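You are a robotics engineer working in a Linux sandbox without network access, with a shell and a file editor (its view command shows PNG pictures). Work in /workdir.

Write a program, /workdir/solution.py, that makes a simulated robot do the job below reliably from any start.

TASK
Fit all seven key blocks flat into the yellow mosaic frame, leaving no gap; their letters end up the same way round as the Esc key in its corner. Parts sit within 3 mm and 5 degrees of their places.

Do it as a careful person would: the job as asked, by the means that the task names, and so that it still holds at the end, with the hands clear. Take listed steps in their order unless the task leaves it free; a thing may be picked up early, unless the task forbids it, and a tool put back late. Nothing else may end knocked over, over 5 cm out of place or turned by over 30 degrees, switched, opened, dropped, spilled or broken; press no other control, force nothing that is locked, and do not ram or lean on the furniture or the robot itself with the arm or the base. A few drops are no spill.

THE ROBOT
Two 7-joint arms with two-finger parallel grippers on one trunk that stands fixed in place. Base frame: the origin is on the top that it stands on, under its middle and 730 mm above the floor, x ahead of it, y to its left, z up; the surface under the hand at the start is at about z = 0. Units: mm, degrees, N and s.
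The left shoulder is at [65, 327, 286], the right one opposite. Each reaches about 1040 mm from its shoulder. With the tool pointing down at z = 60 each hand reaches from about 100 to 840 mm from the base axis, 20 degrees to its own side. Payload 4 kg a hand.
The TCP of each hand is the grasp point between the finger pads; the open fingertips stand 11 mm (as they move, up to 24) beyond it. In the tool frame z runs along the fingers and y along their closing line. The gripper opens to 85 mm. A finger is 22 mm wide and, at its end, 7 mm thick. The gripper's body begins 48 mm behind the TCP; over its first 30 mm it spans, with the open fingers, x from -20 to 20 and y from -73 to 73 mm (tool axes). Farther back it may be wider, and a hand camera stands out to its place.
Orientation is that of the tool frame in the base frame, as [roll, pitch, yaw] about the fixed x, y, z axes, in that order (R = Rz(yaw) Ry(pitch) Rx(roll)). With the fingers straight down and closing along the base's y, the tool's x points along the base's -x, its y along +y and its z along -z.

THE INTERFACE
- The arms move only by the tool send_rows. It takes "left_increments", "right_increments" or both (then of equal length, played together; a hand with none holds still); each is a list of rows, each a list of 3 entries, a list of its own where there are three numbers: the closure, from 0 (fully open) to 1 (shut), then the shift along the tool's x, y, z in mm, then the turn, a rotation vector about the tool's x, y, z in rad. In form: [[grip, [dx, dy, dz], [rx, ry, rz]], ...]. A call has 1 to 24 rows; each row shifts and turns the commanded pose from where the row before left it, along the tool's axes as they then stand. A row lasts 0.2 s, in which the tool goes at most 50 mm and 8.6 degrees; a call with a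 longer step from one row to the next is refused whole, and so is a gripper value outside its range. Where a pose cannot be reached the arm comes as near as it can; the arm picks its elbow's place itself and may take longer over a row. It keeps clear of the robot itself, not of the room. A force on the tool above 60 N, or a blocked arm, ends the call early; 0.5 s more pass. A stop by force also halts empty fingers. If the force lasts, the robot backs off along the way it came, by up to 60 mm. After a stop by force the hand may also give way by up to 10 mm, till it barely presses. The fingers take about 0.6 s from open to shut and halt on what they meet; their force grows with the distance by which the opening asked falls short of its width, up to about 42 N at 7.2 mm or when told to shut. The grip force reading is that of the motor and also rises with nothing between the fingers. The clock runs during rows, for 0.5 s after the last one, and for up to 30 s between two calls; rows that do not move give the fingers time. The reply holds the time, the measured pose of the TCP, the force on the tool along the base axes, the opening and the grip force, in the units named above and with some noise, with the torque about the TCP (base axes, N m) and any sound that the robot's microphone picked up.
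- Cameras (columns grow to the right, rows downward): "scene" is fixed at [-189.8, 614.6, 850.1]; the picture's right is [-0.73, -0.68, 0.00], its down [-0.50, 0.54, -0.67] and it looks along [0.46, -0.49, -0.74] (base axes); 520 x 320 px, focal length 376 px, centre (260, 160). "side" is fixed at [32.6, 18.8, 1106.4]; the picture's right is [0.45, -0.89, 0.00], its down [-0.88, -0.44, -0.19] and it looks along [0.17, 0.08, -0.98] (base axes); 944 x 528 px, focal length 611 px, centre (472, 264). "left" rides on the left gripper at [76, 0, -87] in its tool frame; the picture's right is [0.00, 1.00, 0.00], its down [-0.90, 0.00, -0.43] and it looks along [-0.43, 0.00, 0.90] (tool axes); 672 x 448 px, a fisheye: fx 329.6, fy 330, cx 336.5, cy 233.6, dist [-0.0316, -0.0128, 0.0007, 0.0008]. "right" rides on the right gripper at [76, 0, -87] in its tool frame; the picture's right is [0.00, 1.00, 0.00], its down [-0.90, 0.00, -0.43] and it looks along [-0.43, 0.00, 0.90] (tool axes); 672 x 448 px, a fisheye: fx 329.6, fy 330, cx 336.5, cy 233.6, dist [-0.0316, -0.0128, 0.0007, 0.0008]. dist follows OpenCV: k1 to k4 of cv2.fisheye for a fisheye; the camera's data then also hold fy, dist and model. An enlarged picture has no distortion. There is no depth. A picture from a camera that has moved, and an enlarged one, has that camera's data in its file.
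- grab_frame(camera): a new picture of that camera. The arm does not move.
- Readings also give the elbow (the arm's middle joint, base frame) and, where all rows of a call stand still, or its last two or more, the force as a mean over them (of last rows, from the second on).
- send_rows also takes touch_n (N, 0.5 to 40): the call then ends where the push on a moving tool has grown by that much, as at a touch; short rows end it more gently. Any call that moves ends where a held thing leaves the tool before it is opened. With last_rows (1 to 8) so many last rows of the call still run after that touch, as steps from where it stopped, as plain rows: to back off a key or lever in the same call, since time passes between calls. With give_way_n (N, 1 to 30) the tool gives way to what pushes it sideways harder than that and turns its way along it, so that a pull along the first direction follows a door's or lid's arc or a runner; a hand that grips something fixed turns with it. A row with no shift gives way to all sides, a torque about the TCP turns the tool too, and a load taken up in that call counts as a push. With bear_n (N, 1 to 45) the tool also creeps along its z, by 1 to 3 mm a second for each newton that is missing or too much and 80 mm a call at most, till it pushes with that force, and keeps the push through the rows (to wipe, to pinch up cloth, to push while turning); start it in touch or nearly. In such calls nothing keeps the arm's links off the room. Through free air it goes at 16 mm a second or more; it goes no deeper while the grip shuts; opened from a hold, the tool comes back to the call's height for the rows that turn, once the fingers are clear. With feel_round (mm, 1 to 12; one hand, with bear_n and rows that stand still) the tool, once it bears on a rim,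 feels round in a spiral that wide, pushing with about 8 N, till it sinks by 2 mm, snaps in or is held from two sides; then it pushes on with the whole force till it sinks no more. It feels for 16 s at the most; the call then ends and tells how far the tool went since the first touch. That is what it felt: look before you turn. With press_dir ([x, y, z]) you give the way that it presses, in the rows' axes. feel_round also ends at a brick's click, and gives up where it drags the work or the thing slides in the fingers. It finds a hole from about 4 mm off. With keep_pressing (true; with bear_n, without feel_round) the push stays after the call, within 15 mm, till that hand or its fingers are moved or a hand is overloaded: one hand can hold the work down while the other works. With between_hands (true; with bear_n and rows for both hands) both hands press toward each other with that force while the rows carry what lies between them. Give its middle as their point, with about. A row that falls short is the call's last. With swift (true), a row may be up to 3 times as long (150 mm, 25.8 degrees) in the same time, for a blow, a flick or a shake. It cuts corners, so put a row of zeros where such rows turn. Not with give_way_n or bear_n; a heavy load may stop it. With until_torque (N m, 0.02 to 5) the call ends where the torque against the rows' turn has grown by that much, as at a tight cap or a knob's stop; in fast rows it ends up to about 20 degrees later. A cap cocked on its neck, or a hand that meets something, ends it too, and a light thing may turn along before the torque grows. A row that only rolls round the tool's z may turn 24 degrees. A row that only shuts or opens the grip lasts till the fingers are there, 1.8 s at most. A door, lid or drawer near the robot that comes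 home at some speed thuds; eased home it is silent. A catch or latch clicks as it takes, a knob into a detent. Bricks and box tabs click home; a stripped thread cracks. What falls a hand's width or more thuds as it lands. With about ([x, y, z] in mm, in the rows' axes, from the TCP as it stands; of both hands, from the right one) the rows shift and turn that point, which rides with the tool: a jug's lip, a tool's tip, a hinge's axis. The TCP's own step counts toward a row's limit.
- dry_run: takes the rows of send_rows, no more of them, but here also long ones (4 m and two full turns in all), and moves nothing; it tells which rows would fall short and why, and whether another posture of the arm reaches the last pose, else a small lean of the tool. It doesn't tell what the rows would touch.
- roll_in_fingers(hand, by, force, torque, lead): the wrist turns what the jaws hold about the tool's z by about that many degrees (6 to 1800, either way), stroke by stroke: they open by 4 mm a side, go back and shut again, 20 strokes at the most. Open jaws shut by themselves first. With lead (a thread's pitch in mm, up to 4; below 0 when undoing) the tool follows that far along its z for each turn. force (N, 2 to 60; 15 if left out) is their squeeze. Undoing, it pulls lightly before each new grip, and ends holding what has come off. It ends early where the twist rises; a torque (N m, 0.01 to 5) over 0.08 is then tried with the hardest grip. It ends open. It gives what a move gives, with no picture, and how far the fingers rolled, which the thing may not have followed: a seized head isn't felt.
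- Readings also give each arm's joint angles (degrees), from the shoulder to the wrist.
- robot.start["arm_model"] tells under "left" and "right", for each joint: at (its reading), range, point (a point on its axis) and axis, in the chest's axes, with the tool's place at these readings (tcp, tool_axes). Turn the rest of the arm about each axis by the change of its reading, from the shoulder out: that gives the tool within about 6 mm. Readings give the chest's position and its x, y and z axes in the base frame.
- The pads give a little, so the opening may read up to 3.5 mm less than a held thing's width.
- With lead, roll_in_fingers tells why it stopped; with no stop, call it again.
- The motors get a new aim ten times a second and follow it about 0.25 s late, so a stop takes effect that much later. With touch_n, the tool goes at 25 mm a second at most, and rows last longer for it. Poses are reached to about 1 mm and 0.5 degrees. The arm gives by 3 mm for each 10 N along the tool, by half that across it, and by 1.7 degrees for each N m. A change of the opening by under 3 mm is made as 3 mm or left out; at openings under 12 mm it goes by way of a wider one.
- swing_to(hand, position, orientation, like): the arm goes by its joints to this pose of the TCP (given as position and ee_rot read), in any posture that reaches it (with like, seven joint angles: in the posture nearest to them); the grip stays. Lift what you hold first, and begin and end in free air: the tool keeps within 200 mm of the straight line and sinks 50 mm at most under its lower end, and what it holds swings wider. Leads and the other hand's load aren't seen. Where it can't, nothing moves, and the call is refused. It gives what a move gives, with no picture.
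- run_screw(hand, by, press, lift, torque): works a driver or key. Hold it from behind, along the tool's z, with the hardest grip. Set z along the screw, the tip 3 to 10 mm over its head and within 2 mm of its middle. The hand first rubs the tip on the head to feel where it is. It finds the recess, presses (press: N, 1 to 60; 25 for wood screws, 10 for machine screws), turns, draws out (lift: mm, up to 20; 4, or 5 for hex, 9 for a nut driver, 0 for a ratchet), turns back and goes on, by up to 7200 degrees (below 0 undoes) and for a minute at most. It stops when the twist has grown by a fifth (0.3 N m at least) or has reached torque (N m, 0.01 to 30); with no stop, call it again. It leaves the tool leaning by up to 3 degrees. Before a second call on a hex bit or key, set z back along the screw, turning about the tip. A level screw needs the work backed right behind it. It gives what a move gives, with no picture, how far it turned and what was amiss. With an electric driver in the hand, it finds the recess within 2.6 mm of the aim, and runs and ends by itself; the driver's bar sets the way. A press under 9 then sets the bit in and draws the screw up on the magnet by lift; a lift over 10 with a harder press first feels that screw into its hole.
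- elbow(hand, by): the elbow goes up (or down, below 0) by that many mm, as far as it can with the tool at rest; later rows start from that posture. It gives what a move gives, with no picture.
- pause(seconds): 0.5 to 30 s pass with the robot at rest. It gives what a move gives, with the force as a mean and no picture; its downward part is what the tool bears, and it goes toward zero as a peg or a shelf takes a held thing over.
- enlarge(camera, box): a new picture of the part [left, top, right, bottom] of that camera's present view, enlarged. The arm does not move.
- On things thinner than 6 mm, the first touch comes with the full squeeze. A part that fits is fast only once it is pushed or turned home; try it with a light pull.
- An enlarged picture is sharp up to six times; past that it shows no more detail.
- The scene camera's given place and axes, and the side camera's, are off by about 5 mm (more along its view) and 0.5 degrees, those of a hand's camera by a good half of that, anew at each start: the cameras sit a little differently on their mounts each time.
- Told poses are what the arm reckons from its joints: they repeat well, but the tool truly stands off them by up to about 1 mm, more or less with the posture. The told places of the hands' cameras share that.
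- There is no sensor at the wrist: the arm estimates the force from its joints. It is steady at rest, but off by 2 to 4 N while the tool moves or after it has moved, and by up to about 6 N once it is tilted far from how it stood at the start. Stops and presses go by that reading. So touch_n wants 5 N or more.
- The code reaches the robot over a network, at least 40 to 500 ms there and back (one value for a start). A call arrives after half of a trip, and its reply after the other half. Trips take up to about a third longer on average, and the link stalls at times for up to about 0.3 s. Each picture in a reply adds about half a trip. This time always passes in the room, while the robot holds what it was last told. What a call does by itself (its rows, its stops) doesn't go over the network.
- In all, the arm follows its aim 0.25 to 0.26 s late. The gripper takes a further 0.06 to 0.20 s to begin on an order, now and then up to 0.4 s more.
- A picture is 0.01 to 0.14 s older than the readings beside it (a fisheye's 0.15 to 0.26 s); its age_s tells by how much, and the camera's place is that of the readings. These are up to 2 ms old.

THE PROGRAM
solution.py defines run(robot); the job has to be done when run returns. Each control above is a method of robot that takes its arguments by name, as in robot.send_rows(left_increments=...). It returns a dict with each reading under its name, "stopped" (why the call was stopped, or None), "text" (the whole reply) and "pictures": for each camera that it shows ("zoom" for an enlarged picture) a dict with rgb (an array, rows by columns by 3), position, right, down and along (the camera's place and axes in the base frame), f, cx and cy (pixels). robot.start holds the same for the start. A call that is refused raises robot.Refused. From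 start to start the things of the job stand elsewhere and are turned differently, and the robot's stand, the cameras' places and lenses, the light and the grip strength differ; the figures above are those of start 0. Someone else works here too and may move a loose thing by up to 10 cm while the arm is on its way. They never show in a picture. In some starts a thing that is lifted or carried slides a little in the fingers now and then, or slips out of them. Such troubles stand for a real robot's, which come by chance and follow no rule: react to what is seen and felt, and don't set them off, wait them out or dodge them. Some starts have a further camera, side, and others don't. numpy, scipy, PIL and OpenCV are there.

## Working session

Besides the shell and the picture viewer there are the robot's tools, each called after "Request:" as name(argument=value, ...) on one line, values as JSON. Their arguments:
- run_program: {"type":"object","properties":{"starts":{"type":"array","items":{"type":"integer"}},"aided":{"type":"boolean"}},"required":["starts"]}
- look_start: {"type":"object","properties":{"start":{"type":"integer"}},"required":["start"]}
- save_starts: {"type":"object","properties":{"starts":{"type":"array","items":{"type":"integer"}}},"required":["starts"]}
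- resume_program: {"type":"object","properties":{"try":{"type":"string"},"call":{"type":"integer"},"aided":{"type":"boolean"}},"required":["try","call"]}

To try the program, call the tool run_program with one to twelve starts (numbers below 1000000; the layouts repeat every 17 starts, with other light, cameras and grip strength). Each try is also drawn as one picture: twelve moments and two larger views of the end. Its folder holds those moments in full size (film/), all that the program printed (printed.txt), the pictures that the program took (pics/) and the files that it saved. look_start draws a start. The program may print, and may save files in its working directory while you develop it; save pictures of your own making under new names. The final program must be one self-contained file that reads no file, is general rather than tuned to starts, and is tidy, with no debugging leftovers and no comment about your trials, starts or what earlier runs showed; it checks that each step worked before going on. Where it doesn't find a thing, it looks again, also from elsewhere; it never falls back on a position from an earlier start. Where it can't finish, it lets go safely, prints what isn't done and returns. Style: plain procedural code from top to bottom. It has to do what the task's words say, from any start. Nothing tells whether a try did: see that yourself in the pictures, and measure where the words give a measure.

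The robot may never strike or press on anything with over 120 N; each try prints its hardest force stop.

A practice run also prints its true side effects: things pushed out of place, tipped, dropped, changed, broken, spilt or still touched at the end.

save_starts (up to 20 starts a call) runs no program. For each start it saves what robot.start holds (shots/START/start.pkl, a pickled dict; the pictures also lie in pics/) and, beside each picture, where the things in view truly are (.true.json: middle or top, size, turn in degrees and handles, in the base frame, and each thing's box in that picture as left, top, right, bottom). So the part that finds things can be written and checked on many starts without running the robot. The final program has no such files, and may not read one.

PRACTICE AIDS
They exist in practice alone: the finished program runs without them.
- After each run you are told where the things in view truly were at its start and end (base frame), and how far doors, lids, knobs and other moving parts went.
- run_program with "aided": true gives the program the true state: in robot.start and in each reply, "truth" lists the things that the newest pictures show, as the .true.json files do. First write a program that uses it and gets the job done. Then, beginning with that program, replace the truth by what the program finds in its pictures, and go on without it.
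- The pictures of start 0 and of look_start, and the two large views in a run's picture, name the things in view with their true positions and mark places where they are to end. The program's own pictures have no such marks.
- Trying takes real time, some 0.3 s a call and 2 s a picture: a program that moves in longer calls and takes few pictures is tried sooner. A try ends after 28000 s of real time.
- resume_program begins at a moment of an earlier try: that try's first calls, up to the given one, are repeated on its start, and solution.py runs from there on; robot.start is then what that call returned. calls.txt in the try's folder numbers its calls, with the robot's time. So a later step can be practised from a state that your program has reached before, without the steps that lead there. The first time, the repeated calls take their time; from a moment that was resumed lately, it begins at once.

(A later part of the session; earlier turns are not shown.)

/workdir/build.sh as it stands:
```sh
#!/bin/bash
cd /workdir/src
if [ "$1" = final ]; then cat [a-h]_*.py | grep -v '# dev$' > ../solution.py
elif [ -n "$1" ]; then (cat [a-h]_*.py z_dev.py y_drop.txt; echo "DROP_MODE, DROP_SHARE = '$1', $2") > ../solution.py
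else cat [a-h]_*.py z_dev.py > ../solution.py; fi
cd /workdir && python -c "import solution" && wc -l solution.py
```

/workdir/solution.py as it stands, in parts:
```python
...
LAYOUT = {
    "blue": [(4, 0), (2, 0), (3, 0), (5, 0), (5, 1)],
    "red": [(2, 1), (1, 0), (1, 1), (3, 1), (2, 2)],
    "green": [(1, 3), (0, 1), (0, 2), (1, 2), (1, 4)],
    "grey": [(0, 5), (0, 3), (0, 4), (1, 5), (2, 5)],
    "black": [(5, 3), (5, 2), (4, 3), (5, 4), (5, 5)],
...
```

```bash
cd /workdir && sed -n 1010,1471p solution.py
```

```text
    if len(things) > 3:
        state["room"] = ConvexHull([point[:2] for point in things + state["posts"]]).equations
    state["sites"] += things


# ---------------------------------------------------------------- choosing a grasp

GRIP_HEIGHT = 20.5
STEEPEST_FIT, STEEPEST_TOOL = 30, 60
STAND_OFF = 75.0


def grasp_at(name, tip, face, width):
    """The grasp with the fingertips at that pose on the block; None if it has too little of the face or no room."""
    on_pad = apply(inv(tip), face)
    area = np.sum((abs(on_pad[:, 0]) < 11) & (on_pad[:, 2] < 0))
    tool, lean = tip @ shift(z=-fingertip(width)), round(tilt_of(tip @ DOWN))
    hands = hand_model(width + TAKING_PLAY), hand_model(width + 4)
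    if area < 56 or any(touching(model, tool, BLOCKS[name], np.eye(4), 1.0) for model in hands):
        return None
    return dict(tool=tool, lean=lean, width=width, cost=lean / 3 - area / 12)


def face_points(half, low, high):
    """A point for each square millimetre of an upright face."""
    return np.array([[x, 0, z] for x in np.arange(-half, half + 1) for z in np.arange(low, high + 1)])


@functools.cache
def key_grasps(name):
    """Ways to hold the block by its tall key; those count as better that leave more of it in the camera's sight."""
    grasps = []
    leans = 0, 10, -10, 20, -20, 30, -30, 60, -60, 75, -75, 90, -90
    for yaw, lean, offset in itertools.product((0, 90, 180, 270), leans, (0, 3.5, -3.5, 6, -6)):
        tip = shift(offset, 0, GRIP_HEIGHT + 12 * abs(np.sin(np.radians(lean)))) @ turn(y=lean) @ DOWN
        grasp = grasp_at(name, turn(z=yaw) @ tip, apply(turn(z=yaw), face_points(7.5, 16, 30)), KEY_WIDTH)
        if grasp:
            grasp["cost"] += abs(offset) - 8 * min(2, np.sum(BLOCKS[name]["keys"] @ turn(z=yaw)[:2, 0] > 1))
            grasps.append(grasp)
    return grasps


@functools.cache
def turning_grasps(name):
    """Ways to hold a block that lies over: across a row of its base, or by a low key's top and underside."""
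    keys, grasps = BLOCKS[name]["keys"], []
    for yaw in (0, 90, 180, 270):
        cells = np.round(keys @ turn(z=yaw)[:2, :2] / PITCH)
        rows = np.unique(cells[:, 0])
        for row, lean, offset, depth in itertools.product(rows, range(-165, 166, 15), (0, 7, -7), (1, 6)):
            span = cells[cells[:, 0] == row, 1] * PITCH
            middle, width = turn(z=yaw) @ shift(row * PITCH, span.mean()), np.ptp(span) + 2 * BASE_TOP[0]
            if abs(lean) > STEEPEST_FIT and width + TAKING_PLAY < FULL_OPENING:
                tip = middle @ shift(z=4.5) @ turn(y=lean) @ DOWN @ shift(offset, 0, depth)
                grasps.append(grasp_at(name, tip, apply(middle, face_points(8.5, 1, 8)), width))
    width = LOW_CAP[-1][1] - BASE_BOTTOM[1]
    for key, yaw, side, offset in itertools.product(keys[1:], range(0, 360, 15), (90, -90), (0, 7, -7)):
        middle = shift(*key, BASE_BOTTOM[1] + width / 2) @ turn(z=yaw) @ turn(x=side)
        grasps.append(grasp_at(name, middle @ shift(offset, 0, 4), apply(middle, face_points(5, -5, 4)), width))
    return [grasp for grasp in grasps if grasp]


def all_grasps(name):
    return key_grasps(name) + turning_grasps(name)


def fitting_grasps(name):
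    return [grasp for grasp in key_grasps(name) if grasp["lean"] <= STEEPEST_FIT]


def has_room(opening, tool, name, margin):
    """Whether the hand keeps the margin from all known things but the named block."""
    return not any(touching(hand_model(opening), tool, *thing, margin) for thing in known_things(name))


def place_is_free(name):
    return not any(touching(BLOCKS[name], place_of(name), BLOCKS[other], pose, -2.5)
                   for other, pose in state["loose"].items() if other != name)


def cost_to_hold(name, pose, grasp):
    """The cost of a grasp on a block that rests in this attitude; infinite if it leans too far or meets the surface."""
    tool = pose @ grasp["tool"]
    lowest = min(lowest_of(hand_model(grasp["width"] + play), tool) for play in (0, TAKING_PLAY))
    clearance = lowest - lowest_of(BLOCKS[name], pose)
    if tilt_of(tool @ DOWN) > STEEPEST_TOOL + 5 or clearance < 3:
        return np.inf
    return grasp["cost"] + tilt_of(tool @ DOWN) / 10 + max(0, 13 - clearance)


def cost_to_reach(hand, tool):
    return strain(hand, tool) + strain(hand, tool @ shift(z=-STAND_OFF))


def cost_to_take(hand, name, grasp):
    tool, opening = state["loose"][name] @ grasp["tool"], grasp["width"] + TAKING_PLAY
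    cost = cost_to_hold(name, state["loose"][name], grasp)
    if cost == np.inf or cost_to_reach(hand, tool) == np.inf or not has_room(opening, tool, name, 1.0):
        return np.inf
    return cost + cost_to_reach(hand, tool) + 15 * (not has_room(opening, tool, name, 2.5))


def cost_to_fit(hand, name, grasp):
    tool = place_of(name) @ grasp["tool"]
    if strain(hand, tool) == np.inf or not has_room(LEAVING_OPENING, tool, name, 0.5):
        return np.inf
    return strain(hand, tool) + 15 * (not has_room(LEAVING_OPENING, tool, name, 1.5))


def cheapest(options, count):
    """So many of the options, each led by its cost, that are possible at all."""
    return sorted((option for option in options if option[0] < np.inf), key=lambda option: option[0])[:count]


def free_spots(name):
    """Plain places between the robot and the things where the block can be set down, the nearest first."""
    spots = MAP_GRID[::12, ::12][shrunk(state["plain"], 50)[::12, ::12]] * [1, 1, 0]
    spots = spots[(beyond_room(spots) < 40) & (off_posts(spots) > 220)]
    here = middle_of(BLOCKS[name], state["loose"][name]) * [1, 1, 0]
    spots = sorted([*spots, here], key=lambda spot: norm(spot - here))
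    return [spot for spot in spots if all(norm(apply(pose, model["corners"])[:, :2] - spot[:2], axis=1).min() > 70
                                          for model, pose in known_things(name))]


def most_upright(name, grasp):
    """The block on the table at the origin, as nearly upright as it can be held with this grasp; or None."""
    axis = turn_of(facing(-grasp["tool"][:3, 2])) / max(grasp["lean"], 1)
    for tool_tilt in range(STEEPEST_TOOL, 20, -10):
        pose = turn(*-axis * max(0, grasp["lean"] - tool_tilt))
        if cost_to_hold(name, pose, grasp) < np.inf:
            return shift(*-middle_of(BLOCKS[name], pose)[:2], -lowest_of(BLOCKS[name], pose)) @ pose
    return None


def next_grasps(name, rest):
    """The best ways (cost, hand, grasp) to go on with a block that rests in this attitude."""
    if tilt_of(rest) < 5:
        return [option for hand in HANDS for option in cheapest(
            ((grasp["cost"] + cost_to_fit(hand, name, grasp), hand, grasp) for grasp in fitting_grasps(name)), 3)]
    options = [(tilt_of(rest) + cost_to_hold(name, rest, grasp), grasp) for grasp in all_grasps(name)]
    return [(cost, hand, grasp) for cost, grasp in cheapest(options, 3) for hand in HANDS]


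def set_downs(hand, name, grasp, spots):
    """Poses (with their costs) to set the block down in, so that it can be taken on from there."""
    held = most_upright(name, grasp)
    if held is None:
        return []
    rest = at_rest(BLOCKS[name], held)
    onward, options = next_grasps(name, rest), []
    for spot, yaw in itertools.product(spots if onward else [], range(0, 360, 30)):
        site = shift(*spot) @ turn(z=yaw)
        cost = cost_to_reach(hand, site @ held @ grasp["tool"]) + norm(spot - state["loose"][name][:3, 3]) / 50
        if cost < np.inf:
            cost += min(more + 5 * (other != hand) + cost_to_reach(other, site @ rest @ after["tool"])
                        for more, other, after in onward)
            options.append((cost + tilt_of(held) / 3, site @ held))
    return cheapest((option for option in cheapest(options, 30)
                     if has_room(grasp["width"] + TAKING_PLAY, shift(z=-5) @ option[1] @ grasp["tool"], name, 10)), 3)


def direct_plans(hand, name):
    """Ways (cost, grasp, None) to bring the block straight into its place."""
    if not place_is_free(name):
        return []
    takes = cheapest(((cost_to_take(hand, name, grasp), grasp) for grasp in fitting_grasps(name)), None)
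    return cheapest(((cost + cost_to_fit(hand, name, grasp), grasp, None) for cost, grasp in takes), 12)


def relay_plans(hand, name):
    """Ways (cost, grasp, pose) to set the block down so that it lies better."""
    spots, plans = free_spots(name), []
    spots = spots[::len(spots) // 20 + 1]
    takes = [(cost_to_take(hand, name, grasp) + grasp["lean"] / 2, grasp) for grasp in all_grasps(name)]
    for cost, grasp in cheapest(takes, 30):
        if len(plans) < 12:
            plans += [(cost + more, grasp, goal) for more, goal in set_downs(hand, name, grasp, spots)]
    return plans


def choose_plan(name):
    """The hand, grasp and set-down (None for the frame) of the best plan that the robot finds open."""
    for plans in (direct_plans, relay_plans):
        options = [(cost + 30 * (hand != state["active"]), hand, grasp, goal)
                   for hand in HANDS for cost, grasp, goal in plans(hand, name)]
        for cost, hand, grasp, goal in cheapest(options, None):
            engage(hand)
            tool, load = state["loose"][name] @ grasp["tool"], (name, inv(grasp["tool"]))
            end = (place_of(name) if goal is None else goal) @ grasp["tool"]
            way = arc(hand, state["aim"][hand], tool @ shift(z=-STAND_OFF)) + [tool] * 5
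            if can_follow(hand, way + arc(hand, tool, end, load) + [end]):
                return hand, grasp, goal
    raise Setback("no hand can take it as it lies")


# ---------------------------------------------------------------- moving the blocks

IN_PLACE, ALL_THE_WAY = 3.5, 5.0
MOST_TRIES = 8


def holds(hand):
    return abs(state["reading"][hand + "_gripper_width"] - state["grasp"]["width"] + 0.5) < 3.5


def lose(name, pose):
    state["loose"].pop(name, None)
    state["placed"].discard(name)
    state["last_seen"][name] = pose


def is_seated(name, pose):
    return gap_between(BLOCKS[name], pose, place_of(name)) < IN_PLACE


def look_at(hand, name):
    """Measure a loose block's pose from two sides; each further try looks from other ones."""
    model, expected = BLOCKS[name], state["loose"][name]
    spot, views = middle_of(model, expected), []
    for tool in two_view_poses(hand, spot, wrap(spin_of(hand) + 100 * (state["tries"][name] > 1)), CLOSE_HEIGHT):
        travel(hand, tool)
        views.append(close_view(hand, spot, 66))
    found = find_block(views[1], [name], spot, [expected])
    if found is None:
        lose(name, expected)
        raise Setback("it is not where it was")
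    ray = middle_of(model, found[1]) - views[1]["camera"][:3, 3]
    seeds = [shift(*ray / norm(ray) * depth) @ found[1] for depth in (0, 2, -2, 4, -4, 6)]
    state["loose"][name], support = best_fit([view_of(name, view, spot) for view in views], model, seeds + [expected])
    if support < WEAK_SUPPORT:
        state["loose"][name] = found[1]
        raise Setback("its two views do not agree")


def take(hand, name, grasp):
    """Take the block, after a last look, and lift it. Should it need taking again, another grasp is preferred."""
    grasp["cost"] += 10
    model, expected = BLOCKS[name], state["loose"][name]
    state["grasp"], state["opening"][hand] = grasp, grasp["width"] + TAKING_PLAY
    travel(hand, expected @ grasp["tool"] @ shift(z=-STAND_OFF))
    spot, across = middle_of(model, expected), np.column_stack([changes_of(tool_pose(hand))[:, :2], ANY_CHANGE[5]])
    pose, support = best_fit([view_of(name, close_view(hand, spot, 66), spot)], model, [expected], across)
    if support < WEAK_SUPPORT or gap_between(model, pose, expected) > 6:
        raise Setback("it has been moved")
    state["loose"][name], tool = pose, pose @ grasp["tool"]
    move(hand, line(state["aim"][hand], tool @ shift(z=-32)))
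    if not feel_to(hand, tool) and norm((inv(tool) @ tool_pose(hand))[:3, 3]) > 2.5:
        raise Setback("the fingers met something on their way")
    set_opening(hand, 0.0)
    if not holds(hand):
        raise Setback("the fingers did not close on it")
    state["load"], state["taken_from"] = (name, inv(grasp["tool"])), state["loose"].pop(name)
    rise(hand)


def measure_load(hand):
    """Find how the block sits in the fingers now. It can sink and swing between them, but not rise or roll."""
    name, held = state["load"]
    model, tool = BLOCKS[name], tool_pose(hand)
    view = close_view(hand, middle_of(model, tool @ held), 62)
    pivot = tool @ shift(z=fingertip(KEY_WIDTH) - 5)
    seeds = [pivot @ turn(y=swing) @ inv(pivot) @ tool @ held for swing in (0, 7, -7, 15, -15)]
    pose, support = best_fit([view], model, seeds, changes_of(tool)[:, [0, 1, 2, 4, 5]])
    key = [0, 0, GRIP_HEIGHT]
    ray, risen = apply(pose, key) - view["camera"][:3, 3], (apply(tool @ held, key) - apply(pose, key)) @ tool[:3, 2]
    if risen > 1:
        pose = shift(*ray / (ray @ tool[:3, 2]) * (risen - 1)) @ pose
        pose, support = fit_pose([view], model, pose, changes_of(tool)[:, [0, 1, 4, 5]])
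    if support < WEAK_SUPPORT or not holds(hand):
        raise Setback("it does not sit right in the fingers")
    state["load"] = name, inv(tool) @ pose


def away_from_rim(name):
    """The direction that leads the block away from the walls of the frame that it is to lie against."""
    columns, rows = zip(*LAYOUT[name])
    return state["frame"][:3, :2] @ [(0 in columns) - (5 in columns), (5 in rows) - (0 in rows)]


def lower_into(hand, name, seat, insist):
    """Lower the tool to its seat, a little off the rim, and further off if it catches; tells whether it is there."""
    def above(height, off=0.0):
        return shift(*away_from_rim(name) * off + [0, 0, height]) @ seat

    def height():
        if not holds(hand):
            raise Setback("it slipped out of the fingers")
        return tool_pose(hand)[2, 3] - seat[2, 3]

    move(hand, line(state["aim"][hand], above(TALL_CAP[-1][1] + 6, 0.7)))
    if feel_to(hand, above(LOW_CAP[-1][1] + 3, 0.7)):
        feel_to(hand, above(8, 0.7), above(2), above(-4))
    if ALL_THE_WAY < height() < LOW_CAP[-1][1] - 3:
        feel_to(hand, above(13, 2.0), above(7, 2.0), above(2), above(-5), force=14.0)
    if insist and ALL_THE_WAY < height() < LOW_CAP[-1][1] + 2:
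        follow(hand, [state["aim"][hand]], bear_n=12, feel_round=3, press_dir=(-seat[2, :3]).tolist())
        feel_to(hand, above(0))
    return height() < ALL_THE_WAY


def release(hand, opening):
    """Open the fingers and draw them back; a steep hand goes straight up, a leaning one first the way it came."""
    set_opening(hand, opening)
    state["load"] = None
    if tilt_of(state["aim"][hand] @ DOWN) > STEEPEST_FIT + 5:
        move(hand, line(state["aim"][hand], state["aim"][hand] @ shift(z=-45), 15.0))
    rise(hand)


def fit_in(hand, name):
    """Carry the block to its place in the frame and leave it there."""
    for count in range(4):
        travel(hand, place_of(name) @ inv(state["load"][1]))
        measure_load(hand)
        if track_frame(hand) is None:
            continue
        seat = place_of(name) @ inv(state["load"][1])
        if not has_room(LEAVING_OPENING, seat, name, -1.0):
            raise Setback("it has slid too far in the fingers")
        state["checked"] = False
        if lower_into(hand, name, seat, insist=count > 0):
            state["placed"].add(name)
            release(hand, LEAVING_OPENING)
            return
        rise(hand)
    raise Setback("it does not go in")


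def put_down(hand):
    """Lower the block to whatever lies below it and let go."""
    name, held = state["load"]
    feel_to(hand, shift(z=-4 - lowest_of(BLOCKS[name], tool_pose(hand) @ held)) @ tool_pose(hand))
    state["loose"][name] = at_rest(BLOCKS[name], tool_pose(hand) @ held)
    release(hand, state["grasp"]["width"] + TAKING_PLAY)


def check_mosaic(hand):
    """Look at the frame from two sides; a block that does not lie flat in its place counts as loose again."""
    state["opening"][hand] = FULL_OPENING
    views = []
    for tool in two_view_poses(hand, state["frame"][:3, 3], spin_of(hand), 160):
        travel(hand, tool)
        views.append(track_frame(hand))
        if views[-1] is None:
            raise Setback("the frame has been moved")
    views = [dict(view, camera=state["frame"] @ view["camera"]) for view in views]
    for name in [name for name in LAYOUT if name in state["placed"]]:
        model, place = BLOCKS[name], place_of(name)
        sights = [view_of(name, view, place[:3, 3]) for view in views]
        caught = [place @ turn(*tilt) for tilt in ((7, 0), (-7, 0), (0, 7), (0, -7))]
        seeds = [place, shift(z=8) @ place] + [shift(z=WELL_FLOOR - lowest_of(model, pose)) @ pose for pose in caught]
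        pose, support = best_fit(sights, model, seeds)
        if support < WEAK_SUPPORT or not is_seated(name, pose) or not has_colour(sights[0], name, pose):
            state["placed"].remove(name)
            state["loose"][name] = pose
    state["checked"] = True


def ready(hand):
    engage(hand)
    state["opening"][hand] = FULL_OPENING
    if hand not in state["correction"]:
        calibrate(hand)


def move_block(name):
    """Bring the block into its place, or else to a spot from which it can be taken there."""
    search(name)
    hand = nearest_hand(middle_of(BLOCKS[name], state["loose"][name]))
    ready(hand)
    look_at(hand, name)
    if is_seated(name, state["loose"][name]):
        del state["loose"][name]
        state["placed"].add(name)
        return
    if not place_is_free(name) and not in_frame(name):
        raise Setback("another block lies in its place")
    hand, grasp, goal = choose_plan(name)
    ready(hand)
    take(hand, name, grasp)
    if goal is None:
        fit_in(hand, name)
    else:
        travel(hand, goal @ grasp["tool"])
        put_down(hand)


def recover():
    """After a setback: put down what is held, and get the working hand open and clear."""
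    hand = state["active"]
    if hand is None:
        return
    if state["load"] is not None and not holds(hand):
        lose(state["load"][0], tool_pose(hand) @ state["load"][1])
        state["load"] = None
    if state["load"] is not None:
        follow(hand, arc(hand, state["aim"][hand], state["taken_from"] @ inv(state["load"][1]), state["load"]))
        put_down(hand)
    else:
        release(hand, np.clip(state["reading"][hand + "_gripper_width"] + 8, KEY_WIDTH + TAKING_PLAY, FULL_OPENING))


def attempt(step, *arguments):
    """Do a step, and recover if it does not work; tells whether it did."""
    try:
        step(*arguments)
        return True
    except (Setback, state["robot"].Refused) as setback:
        print(f"{' '.join([step.__name__, *arguments])}: {setback}")
    for _ in range(3):
        try:
            recover()
            break
        except (Setback, state["robot"].Refused):
            continue
    return False


def start_state(robot):
    key_grasps.cache_clear()
    turning_grasps.cache_clear()
    state.clear()
    state.update(robot=robot, reading=robot.start, active=None, load=None, correction={},
                 frame=None, frame_lost=True, loose={}, placed=set(), last_seen={}, checked=True,
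                 tries=dict.fromkeys(LAYOUT, 0), room=None, plain=np.zeros(MAP_GRID.shape[:2], bool))
    state["aim"] = {hand: tool_pose(hand) for hand in HANDS}
    state["opening"] = {hand: FULL_OPENING for hand in HANDS}
    state["lens"] = {hand: make_view(robot.start["pictures"][hand]) for hand in HANDS}
    state["mount"] = {hand: inv(tool_pose(hand)) @ state["lens"][hand]["told"] for hand in HANDS}
    chest, arms = robot.start["chest position"], robot.start["arm_model"]
    state["shoulder"] = {hand: np.add(chest, [*arms[hand]["point"][0][:2], 0]) for hand in HANDS}
    state["sites"] = [tool_pose(hand)[:3, 3] * [1, 1, 0] for hand in HANDS]
    state["posts"] = [np.zeros(2)] + [shoulder[:2] for shoulder in state["shoulder"].values()]


def in_frame(name):
    """Whether the block lies loose in or on the frame."""
    pose = state["loose"].get(name)
    return pose is not None and abs((inv(state["frame"]) @ pose)[:2, 3]).max() < FRAME_HALF + 10


def run(robot):
    start_state(robot)
    attempt(survey)
    tries = state["tries"]
    if attempt(search):
        while waiting := [name for name in LAYOUT if name not in state["placed"] and tries[name] < MOST_TRIES]:
            name = min(waiting, key=lambda name: (tries[name] // 4, not in_frame(name)))
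            tries[name] += 1
            attempt(move_block, name)
            for _ in range(3):
                if not state["checked"] and attempt(search):
                    attempt(check_mosaic, state["active"])
    if state["active"] is not None:
        attempt(park, state["active"])
    left_over = [name for name in LAYOUT if name not in state["placed"]]
    if left_over:
        print("Not done: these blocks are not in their places:", ", ".join(left_over))
    elif not state["checked"]:
        print("All seven blocks were put in, but the finished mosaic could not be checked.")
    else:
        print("Done: all seven blocks lie flat in the frame.")
```

```bash
cd /workdir && python - <<'EOF'
p='src/h_act.py'
s=open(p).read()
old='def start_state(robot):\n'
new='''# ---------------------------------------------------------------- the job

def start_state(robot):
    """What the program keeps track of.

    reading: the robot's last reply; aim, opening: what each hand was last told; active: the hand at work;
    load: the held block's name and its pose in the tool frame; correction: how each camera is off its told pose;
    frame, loose, last_seen: poses of the frame, of the blocks outside it, and of lost blocks; placed: the blocks
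    in their places; checked: whether they were looked over since the last one went in; plain: the map cells seen
    to be bare table; room: the ground known to be free of walls; sites: the spots to search from.
    """
'''
assert s.count(old)==1
s=s.replace(old,new)
open(p,'w').write(s)
EOF
./build.sh final && awk 'length>120' solution.py | wc -l && grep -n -B4 -A12 'def start_state' solution.py && cp solution.py dev2/final_019.py && md5sum solution.py
```

```text
1481 solution.py
0
1426-
1427-
1428-# ---------------------------------------------------------------- the job
1429-
1430:def start_state(robot):
1431-    """What the program keeps track of.
1432-
1433-    reading: the robot's last reply; aim, opening: what each hand was last told; active: the hand at work;
1434-    load: the held block's name and its pose in the tool frame; correction: how each camera is off its told pose;
1435-    frame, loose, last_seen: poses of the frame, of the blocks outside it, and of lost blocks; placed: the blocks
1436-    in their places; checked: whether they were looked over since the last one went in; plain: the map cells seen
1437-    to be bare table; room: the ground known to be free of walls; sites: the spots to search from.
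1438-    """
1439-    key_grasps.cache_clear()
1440-    turning_grasps.cache_clear()
1441-    state.clear()
1442-    state.update(robot=robot, reading=robot.start, active=None, load=None, correction={},
31def7b0f4cdd6b744f128c872eaabe9  solution.py
```

Request:
run_program(starts=[41,42,43,44,45,46,47,48,49,50,51,52], aided=false)

```text
start 41: the program ran to its end; ended at 436 s after 248 calls; force stops 0; side effects: none; picture: runs/019_start41/film.png
truly, at the start (base frame, mm): mosaic frame middle [342.0, 106.0, 14.0], turned -11.0 degrees; blue key block middle [360.0, -147.0, 26.0], turned -156.0 degrees; red key block middle [250.0, -202.0, 26.0], turned 89.0 degrees; cream key block middle [232.0, 360.0, 26.0], turned 89.0 degrees; green key block middle [332.0, -326.0, 26.0], turned -121.0 degrees; black key block middle [303.0, 280.0, 25.0], turned 159.0 degrees; orange key block middle [313.0, 461.0, 26.0], turned -39.0 degrees; grey key block middle [400.0, 450.0, 26.0], turned -179.0 degrees; right block board middle [309.0, -211.0, 5.0], turned -85.0 degrees; left block board middle [295.0, 412.0, 5.0], turned -98.0 degrees
truly, at the end (base frame, mm): mosaic frame middle [342.0, 106.0, 14.0], turned -11.0 degrees; blue key block middle [369.0, 140.0, 28.0], turned -12.0 degrees; red key block middle [338.0, 136.0, 28.0], turned -11.0 degrees; cream key block middle [353.0, 112.0, 28.0], turned -11.0 degrees; green key block middle [304.0, 114.0, 28.0], turned -12.0 degrees; black key block middle [375.0, 79.0, 28.0], turned -11.0 degrees; orange key block middle [343.0, 66.0, 28.0], turned -11.0 degrees; grey key block middle [308.0, 83.0, 28.0], turned -11.0 degrees
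move_block cream: stopped in row 8 (left hand): the held thing left the tool; the commanded pose is now the measured one
Done: all seven blocks lie flat in the frame.

start 42: the program ran to its end; ended at 554 s after 269 calls; force stops 0; side effects: none; picture: runs/019_start42/film.png
truly, at the start (base frame, mm): mosaic frame middle [240.0, 200.0, 14.0], turned 62.0 degrees; blue key block middle [393.0, 85.0, 18.0], turned -2.0 degrees; red key block middle [250.0, 29.0, 25.0], turned -86.0 degrees; cream key block middle [285.0, 358.0, 26.0], turned 174.0 degrees; green key block middle [314.0, -188.0, 26.0], turned 40.0 degrees; black key block middle [298.0, 447.0, 26.0], turned 6.0 degrees; orange key block middle [257.0, 530.0, 26.0], turned -98.0 degrees; grey key block middle [321.0, 626.0, 20.0], turned 29.0 degrees; right block board middle [336.0, -92.0, 5.0], turned -83.0 degrees; left block board middle [285.0, 475.0, 5.0], turned -89.0 degrees
truly, at the end (base frame, mm): mosaic frame middle [240.0, 200.0, 14.0], turned 62.0 degrees; blue key block middle [215.0, 235.0, 28.0], turned 63.0 degrees; red key block middle [210.0, 205.0, 28.0], turned 62.0 degrees; cream key block middle [236.0, 213.0, 28.0], turned 62.0 degrees; green key block middle [222.0, 166.0, 28.0], turned 61.0 degrees; black key block middle [274.0, 225.0, 28.0], turned 62.0 degrees; orange key block middle [278.0, 190.0, 28.0], turned 62.0 degrees; grey key block middle [251.0, 161.0, 28.0], turned 62.0 degrees
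move_block red: the views of the frame do not agree
move_block red: the frame is not where it was
Done: all seven blocks lie flat in the frame.

start 43: the program ran to its end; ended at 467 s after 258 calls; force stops 0; side effects: none; picture: runs/019_start43/film.png
truly, at the start (base frame, mm): mosaic frame middle [411.0, 222.0, 14.0], turned -95.0 degrees; blue key block middle [436.0, -129.0, 26.0], turned 17.0 degrees; red key block middle [351.0, -218.0, 26.0], turned -24.0 degrees; cream key block middle [290.0, 389.0, 26.0], turned 155.0 degrees; green key block middle [441.0, 23.0, 26.0], turned 115.0 degrees; black key block middle [440.0, 405.0, 26.0], turned 171.0 degrees; orange key block middle [396.0, 519.0, 26.0], turned 69.0 degrees; grey key block middle [382.0, 620.0, 26.0], turned 50.0 degrees; left block board middle [333.0, 479.0, 5.0], turned -87.0 degrees; right block board middle [370.0, -101.0, 5.0], turned -77.0 degrees
truly, at the end (base frame, mm): mosaic frame middle [411.0, 222.0, 14.0], turned -95.0 degrees; blue key block middle [448.0, 199.0, 28.0], turned -95.0 degrees; red key block middle [440.0, 230.0, 28.0], turned -95.0 degrees; cream key block middle [419.0, 212.0, 28.0], turned -95.0 degrees; green key block middle [414.0, 261.0, 28.0], turned -96.0 degrees; black key block middle [388.0, 186.0, 28.0], turned -94.0 degrees; orange key block middle [371.0, 217.0, 28.0], turned -95.0 degrees; grey key block middle [384.0, 254.0, 28.0], turned -96.0 degrees
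move_block blue: the fingers did not close on it
move_block blue: it is not where it was
move_block blue: it does not sit right in the fingers
Done: all seven blocks lie flat in the frame.

start 44: the program ran to its end; ended at 417 s after 223 calls; force stops 0; side effects: none; picture: runs/019_start44/film.png
truly, at the start (base frame, mm): mosaic frame middle [482.0, -51.0, 14.0], turned 88.0 degrees; blue key block middle [455.0, -240.0, 22.0], turned -104.0 degrees; red key block middle [354.0, -211.0, 26.0], turned 73.0 degrees; cream key block middle [360.0, 175.0, 26.0], turned 55.0 degrees; green key block middle [367.0, -368.0, 26.0], turned -37.0 degrees; black key block middle [400.0, 366.0, 22.0], turned 83.0 degrees; orange key block middle [293.0, 285.0, 26.0], turned 6.0 degrees; grey key block middle [298.0, 380.0, 22.0], turned 104.0 degrees; left block board middle [348.0, 230.0, 5.0], turned -90.0 degrees; right block board middle [286.0, -320.0, 5.0], turned -111.0 degrees
truly, at the end (base frame, mm): mosaic frame middle [482.0, -51.0, 14.0], turned 88.0 degrees; blue key block middle [445.0, -30.0, 28.0], turned 89.0 degrees; red key block middle [454.0, -60.0, 28.0], turned 88.0 degrees; cream key block middle [474.0, -42.0, 28.0], turned 88.0 degrees; green key block middle [481.0, -90.0, 28.0], turned 87.0 degrees; black key block middle [503.0, -13.0, 28.0], turned 88.0 degrees; orange key block middle [522.0, -44.0, 28.0], turned 89.0 degrees; grey key block middle [511.0, -81.0, 28.0], turned 88.0 degrees
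Done: all seven blocks lie flat in the frame.

start 45: the program ran to its end; ended at 411 s after 247 calls; force stops 0; side effects: none; picture: runs/019_start45/film.png
truly, at the start (base frame, mm): mosaic frame middle [483.0, 32.0, 14.0], turned -24.0 degrees; blue key block middle [454.0, -280.0, 26.0], turned -128.0 degrees; red key block middle [296.0, -339.0, 26.0], turned -169.0 degrees; cream key block middle [359.0, 279.0, 26.0], turned 39.0 degrees; green key block middle [471.0, -160.0, 24.0], turned -168.0 degrees; black key block middle [391.0, 419.0, 26.0], turned -128.0 degrees; orange key block middle [282.0, 385.0, 26.0], turned -17.0 degrees; grey key block middle [467.0, 328.0, 25.0], turned 109.0 degrees; right block board middle [345.0, -257.0, 5.0], turned -110.0 degrees; left block board middle [342.0, 304.0, 5.0], turned -95.0 degrees
truly, at the end (base frame, mm): mosaic frame middle [483.0, 33.0, 14.0], turned -24.0 degrees; blue key block middle [517.0, 60.0, 28.0], turned -24.0 degrees; red key block middle [486.0, 63.0, 28.0], turned -24.0 degrees; cream key block middle [495.0, 39.0, 28.0], turned -24.0 degrees; green key block middle [448.0, 48.0, 28.0], turned -25.0 degrees; black key block middle [511.0, 0.0, 28.0], turned -24.0 degrees; orange key block middle [476.0, -6.0, 28.0], turned -24.0 degrees; grey key block middle [445.0, 18.0, 28.0], turned -24.0 degrees
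move_block red: stopped in row 5 (right hand): the held thing left the tool; the commanded pose is now the measured one
Done: all seven blocks lie flat in the frame.

start 46: the program ran to its end; ended at 419 s after 227 calls; force stops 0; side effects: none; picture: runs/019_start46/film.png
truly, at the start (base frame, mm): mosaic frame middle [239.0, 189.0, 14.0], turned -11.0 degrees; blue key block middle [428.0, -66.0, 26.0], turned 96.0 degrees; red key block middle [274.0, 15.0, 26.0], turned -13.0 degrees; cream key block middle [355.0, 365.0, 25.0], turned -55.0 degrees; green key block middle [307.0, -199.0, 26.0], turned 93.0 degrees; black key block middle [335.0, 620.0, 26.0], turned -83.0 degrees; orange key block middle [253.0, 386.0, 26.0], turned -12.0 degrees; grey key block middle [336.0, 522.0, 26.0], turned 144.0 degrees; right block board middle [315.0, -89.0, 5.0], turned -79.0 degrees; left block board middle [303.0, 496.0, 5.0], turned -90.0 degrees
truly, at the end (base frame, mm): mosaic frame middle [239.0, 190.0, 14.0], turned -11.0 degrees; blue key block middle [265.0, 224.0, 28.0], turned -11.0 degrees; red key block middle [234.0, 220.0, 28.0], turned -11.0 degrees; cream key block middle [249.0, 197.0, 28.0], turned -11.0 degrees; green key block middle [201.0, 197.0, 28.0], turned -12.0 degrees; black key block middle [272.0, 164.0, 28.0], turned -11.0 degrees; orange key block middle [240.0, 150.0, 28.0], turned -11.0 degrees; grey key block middle [205.0, 166.0, 28.0], turned -11.0 degrees
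Done: all seven blocks lie flat in the frame.

start 47: the program ran to its end; ended at 381 s after 223 calls; force stops 0; side effects: none; picture: runs/019_start47/film.png
truly, at the start (base frame, mm): mosaic frame middle [378.0, -288.0, 14.0], turned 84.0 degrees; blue key block middle [383.0, -547.0, 26.0], turned 122.0 degrees; red key block middle [322.0, -437.0, 26.0], turned 98.0 degrees; cream key block middle [294.0, 40.0, 26.0], turned 46.0 degrees; green key block middle [379.0, -660.0, 26.0], turned -113.0 degrees; black key block middle [426.0, -91.0, 26.0], turned 169.0 degrees; orange key block middle [401.0, 39.0, 26.0], turned -107.0 degrees; grey key block middle [404.0, 137.0, 26.0], turned -116.0 degrees; left block board middle [347.0, 17.0, 5.0], turned -80.0 degrees; right block board middle [348.0, -540.0, 5.0], turned -90.0 degrees
truly, at the end (base frame, mm): mosaic frame middle [378.0, -287.0, 14.0], turned 84.0 degrees; blue key block middle [342.0, -264.0, 28.0], turned 84.0 degrees; red key block middle [348.0, -293.0, 28.0], turned 83.0 degrees; cream key block middle [369.0, -277.0, 28.0], turned 83.0 degrees; green key block middle [373.0, -325.0, 28.0], turned 83.0 degrees; black key block middle [401.0, -251.0, 28.0], turned 84.0 degrees; orange key block middle [417.0, -282.0, 28.0], turned 83.0 degrees; grey key block middle [403.0, -319.0, 28.0], turned 84.0 degrees
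Done: all seven blocks lie flat in the frame.

start 48: the program ran to its end; ended at 486 s after 228 calls; force stops 0; side effects: none; picture: runs/019_start48/film.png
truly, at the start (base frame, mm): mosaic frame middle [385.0, 150.0, 14.0], turned -11.0 degrees; blue key block middle [318.0, -278.0, 21.0], turned -3.0 degrees; red key block middle [483.0, -18.0, 23.0], turned 6.0 degrees; cream key block middle [350.0, 397.0, 26.0], turned -86.0 degrees; green key block middle [398.0, -192.0, 26.0], turned 90.0 degrees; black key block middle [310.0, 288.0, 26.0], turned 96.0 degrees; orange key block middle [468.0, 522.0, 23.0], turned -130.0 degrees; grey key block middle [494.0, 342.0, 21.0], turned -19.0 degrees; right block board middle [350.0, -132.0, 5.0], turned -89.0 degrees; left block board middle [342.0, 422.0, 5.0], turned -85.0 degrees
truly, at the end (base frame, mm): mosaic frame middle [386.0, 150.0, 14.0], turned -12.0 degrees; blue key block middle [413.0, 183.0, 28.0], turned -12.0 degrees; red key block middle [382.0, 180.0, 28.0], turned -12.0 degrees; cream key block middle [397.0, 156.0, 28.0], turned -12.0 degrees; green key block middle [348.0, 158.0, 28.0], turned -12.0 degrees; black key block middle [420.0, 123.0, 28.0], turned -12.0 degrees; orange key block middle [387.0, 110.0, 28.0], turned -12.0 degrees; grey key block middle [351.0, 128.0, 28.0], turned -12.0 degrees
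Done: all seven blocks lie flat in the frame.

start 49: the program ran to its end; ended at 442 s after 222 calls; force stops 0; side effects: none; picture: runs/019_start49/film.png
truly, at the start (base frame, mm): mosaic frame middle [467.0, 10.0, 14.0], turned 138.0 degrees; blue key block middle [448.0, -319.0, 26.0], turned -171.0 degrees; red key block middle [347.0, -382.0, 23.0], turned 1.0 degrees; cream key block middle [289.0, 320.0, 26.0], turned -108.0 degrees; green key block middle [323.0, -267.0, 26.0], turned 177.0 degrees; black key block middle [401.0, 283.0, 26.0], turned 116.0 degrees; orange key block middle [396.0, 475.0, 26.0], turned -103.0 degrees; grey key block middle [463.0, 404.0, 24.0], turned 18.0 degrees; right block board middle [365.0, -247.0, 5.0], turned -92.0 degrees; left block board middle [315.0, 363.0, 5.0], turned -106.0 degrees
truly, at the end (base frame, mm): mosaic frame middle [467.0, 10.0, 14.0], turned 138.0 degrees; blue key block middle [426.0, -5.0, 28.0], turned 138.0 degrees; red key block middle [454.0, -17.0, 28.0], turned 137.0 degrees; cream key block middle [454.0, 10.0, 28.0], turned 137.0 degrees; green key block middle [495.0, -16.0, 28.0], turned 137.0 degrees; black key block middle [452.0, 50.0, 28.0], turned 138.0 degrees; orange key block middle [487.0, 44.0, 28.0], turned 137.0 degrees; grey key block middle [508.0, 11.0, 28.0], turned 137.0 degrees
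Done: all seven blocks lie flat in the frame.

start 50: the program ran to its end; ended at 580 s after 291 calls; force stops 0; side effects: none; picture: runs/019_start50/film.png
truly, at the start (base frame, mm): mosaic frame middle [300.0, 190.0, 14.0], turned 71.0 degrees; blue key block middle [368.0, 37.0, 17.0], turned -22.0 degrees; red key block middle [217.0, -133.0, 26.0], turned -87.0 degrees; cream key block middle [193.0, 438.0, 26.0], turned -167.0 degrees; green key block middle [310.0, -207.0, 26.0], turned -146.0 degrees; black key block middle [375.0, 447.0, 22.0], turned 112.0 degrees; orange key block middle [183.0, 549.0, 26.0], turned 4.0 degrees; grey key block middle [362.0, 585.0, 26.0], turned 88.0 degrees; right block board middle [260.0, -109.0, 5.0], turned -94.0 degrees; left block board middle [236.0, 492.0, 5.0], turned -92.0 degrees
truly, at the end (base frame, mm): mosaic frame middle [300.0, 190.0, 14.0], turned 71.0 degrees; blue key block middle [270.0, 221.0, 28.0], turned 71.0 degrees; red key block middle [270.0, 191.0, 28.0], turned 70.0 degrees; cream key block middle [294.0, 202.0, 28.0], turned 70.0 degrees; green key block middle [287.0, 154.0, 28.0], turned 69.0 degrees; black key block middle [330.0, 220.0, 28.0], turned 71.0 degrees; orange key block middle [340.0, 186.0, 28.0], turned 71.0 degrees; grey key block middle [318.0, 153.0, 28.0], turned 71.0 degrees
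move_block red: stopped in row 6 (right hand): the held thing left the tool; the commanded pose is now the measured one
move_block red: the fingers did not close on it
move_block red: it is not where it was
move_block black: stopped in row 5 (left hand): the held thing left the tool; the commanded pose is now the measured one
Done: all seven blocks lie flat in the frame.

start 51: the program ran to its end; ended at 472 s after 227 calls; force stops 0; side effects: none; picture: runs/019_start51/film.png
truly, at the start (base frame, mm): mosaic frame middle [260.0, 69.0, 14.0], turned 35.0 degrees; blue key block middle [353.0, -317.0, 26.0], turned -138.0 degrees; red key block middle [268.0, -189.0, 26.0], turned 160.0 degrees; cream key block middle [308.0, 319.0, 26.0], turned -111.0 degrees; green key block middle [394.0, -199.0, 26.0], turned -16.0 degrees; black key block middle [392.0, 321.0, 26.0], turned 161.0 degrees; orange key block middle [261.0, 516.0, 26.0], turned -126.0 degrees; grey key block middle [427.0, 478.0, 26.0], turned -129.0 degrees; left block board middle [313.0, 433.0, 5.0], turned -85.0 degrees; right block board middle [320.0, -228.0, 5.0], turned -106.0 degrees
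truly, at the end (base frame, mm): mosaic frame middle [260.0, 69.0, 14.0], turned 35.0 degrees; blue key block middle [253.0, 112.0, 28.0], turned 35.0 degrees; red key block middle [235.0, 86.0, 28.0], turned 34.0 degrees; cream key block middle [262.0, 82.0, 28.0], turned 36.0 degrees; green key block middle [228.0, 47.0, 28.0], turned 35.0 degrees; black key block middle [302.0, 75.0, 28.0], turned 35.0 degrees; orange key block middle [290.0, 42.0, 28.0], turned 35.0 degrees; grey key block middle [253.0, 29.0, 28.0], turned 35.0 degrees
Done: all seven blocks lie flat in the frame.

start 52: the program ran to its end; ended at 539 s after 247 calls; force stops 0; side effects: none; picture: runs/019_start52/film.png
truly, at the start (base frame, mm): mosaic frame middle [387.0, 179.0, 14.0], turned -165.0 degrees; blue key block middle [412.0, -136.0, 26.0], turned 35.0 degrees; red key block middle [240.0, -45.0, 26.0], turned 53.0 degrees; cream key block middle [291.0, 411.0, 26.0], turned 20.0 degrees; green key block middle [273.0, -152.0, 26.0], turned 37.0 degrees; black key block middle [423.0, 401.0, 23.0], turned -124.0 degrees; orange key block middle [235.0, 549.0, 26.0], turned -8.0 degrees; grey key block middle [350.0, 579.0, 26.0], turned -11.0 degrees; right block board middle [299.0, -143.0, 5.0], turned -78.0 degrees; left block board middle [288.0, 475.0, 5.0], turned -89.0 degrees
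truly, at the end (base frame, mm): mosaic frame middle [387.0, 179.0, 14.0], turned -165.0 degrees; blue key block middle [378.0, 136.0, 28.0], turned -165.0 degrees; red key block middle [404.0, 154.0, 28.0], turned -165.0 degrees; cream key block middle [381.0, 168.0, 28.0], turned -164.0 degrees; green key block middle [425.0, 189.0, 28.0], turned -165.0 degrees; black key block middle [345.0, 187.0, 28.0], turned -165.0 degrees; orange key block middle [368.0, 214.0, 28.0], turned -164.0 degrees; grey key block middle [407.0, 214.0, 28.0], turned -165.0 degrees
move_block red: it is not where it was
Done: all seven blocks lie flat in the frame.
```

```bash
cd /workdir && ls runs/019_start42 runs/019_start42/film && cat > dev2/chk019.py <<'EOF'
import numpy as np
names="blue red cream green black orange grey".split()
E={
41:[(342,106,-11),(369,140,-12),(338,136,-11),(353,112,-11),(304,114,-12),(375,79,-11),(343,66,-11),(308,83,-11)],
42:[(240,200,62),(215,235,63),(210,205,62),(236,213,62),(222,166,61),(274,225,62),(278,190,62),(251,161,62)],
43:[(411,222,-95),(448,199,-95),(440,230,-95),(419,212,-95),(414,261,-96),(388,186,-94),(371,217,-95),(384,254,-96)],
44:[(482,-51,88),(445,-30,89),(454,-60,88),(474,-42,88),(481,-90,87),(503,-13,88),(522,-44,89),(511,-81,88)],
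45:[(483,33,-24),(517,60,-24),(486,63,-24),(495,39,-24),(448,48,-25),(511,0,-24),(476,-6,-24),(445,18,-24)],
46:[(239,190,-11),(265,224,-11),(234,220,-11),(249,197,-11),(201,197,-12),(272,164,-11),(240,150,-11),(205,166,-11)],
47:[(378,-287,84),(342,-264,84),(348,-293,83),(369,-277,83),(373,-325,83),(401,-251,84),(417,-282,83),(403,-319,84)],
48:[(386,150,-12),(413,183,-12),(382,180,-12),(397,156,-12),(348,158,-12),(420,123,-12),(387,110,-12),(351,128,-12)],
49:[(467,10,138),(426,-5,138),(454,-17,137),(454,10,137),(495,-16,137),(452,50,138),(487,44,137),(508,11,137)],
50:[(300,190,71),(270,221,71),(270,191,70),(294,202,70),(287,154,69),(330,220,71),(340,186,71),(318,153,71)],
51:[(260,69,35),(253,112,35),(235,86,34),(262,82,36),(228,47,35),(302,75,35),(290,42,35),(253,29,35)],
52:[(387,179,-165),(378,136,-165),(404,154,-165),(381,168,-164),(425,189,-165),(345,187,-165),(368,214,-164),(407,214,-165)],
}
import sys; sys.path.insert(0,'/workdir')
import solution as S
def nominal(n):
    c=np.array(S.LAYOUT[n],float); m=(c.min(0)+c.max(0))/2
    return np.array([(m[0]-2.5)*19.05,(2.5-m[1])*19.05])
for s,r in E.items():
    fx,fy,fa=r[0]; a=np.radians(fa); R=np.array([[np.cos(a),np.sin(a)],[-np.sin(a),np.cos(a)]])
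    loc=[R@(np.array(b[:2])-[fx,fy]) for b in r[1:]]
    d=[np.linalg.norm(l-nominal(n)) for l,n in zip(loc,names)]
    print(s,'worst mm %.1f'%max(d),'worst deg',max(abs(b[2]-fa) for b in r[1:]), np.round(d,1))
EOF
python dev2/chk019.py
```

```text
runs/019_start42:
calls.txt
film
film.png
pics
printed.txt
solution.py

runs/019_start42/film:
00_0s.png
01_38s.png
02_64s.png
03_95s.png
04_121s.png
05_152s.png
06_185s.png
07_232s.png
08_293s.png
09_370s.png
10_458s.png
11_554s.png
41 worst mm 1.5 worst deg 1 [1.1 0.2 1.5 0.9 1.3 1.3 0.6]
42 worst mm 0.9 worst deg 1 [0.4 0.3 0.1 0.4 0.8 0.5 0.9]
43 worst mm 1.7 worst deg 1 [1.  1.  0.7 1.1 0.8 1.7 1.5]
44 worst mm 2.0 worst deg 1 [0.8 1.  1.5 1.  0.9 2.  1.5]
45 worst mm 1.3 worst deg 1 [1.1 0.1 1.3 0.5 0.9 0.4 0.6]
46 worst mm 1.5 worst deg 1 [0.2 1.1 1.3 0.7 0.8 1.3 1.5]
47 worst mm 1.0 worst deg 1 [0.1 0.8 0.7 1.  0.1 0.5 0.7]
48 worst mm 1.4 worst deg 0 [0.5 0.6 1.4 0.7 0.8 0.8 1.1]
49 worst mm 1.7 worst deg 1 [1.5 1.1 0.8 0.6 0.7 1.7 1.3]
50 worst mm 1.1 worst deg 2 [0.6 0.7 0.1 0.6 0.5 1.1 0.7]
51 worst mm 1.3 worst deg 1 [1.1 1.2 0.4 0.8 0.3 1.3 0.2]
52 worst mm 1.3 worst deg 1 [1.3 0.4 1.  1.2 0.6 0.7 0.2]
```

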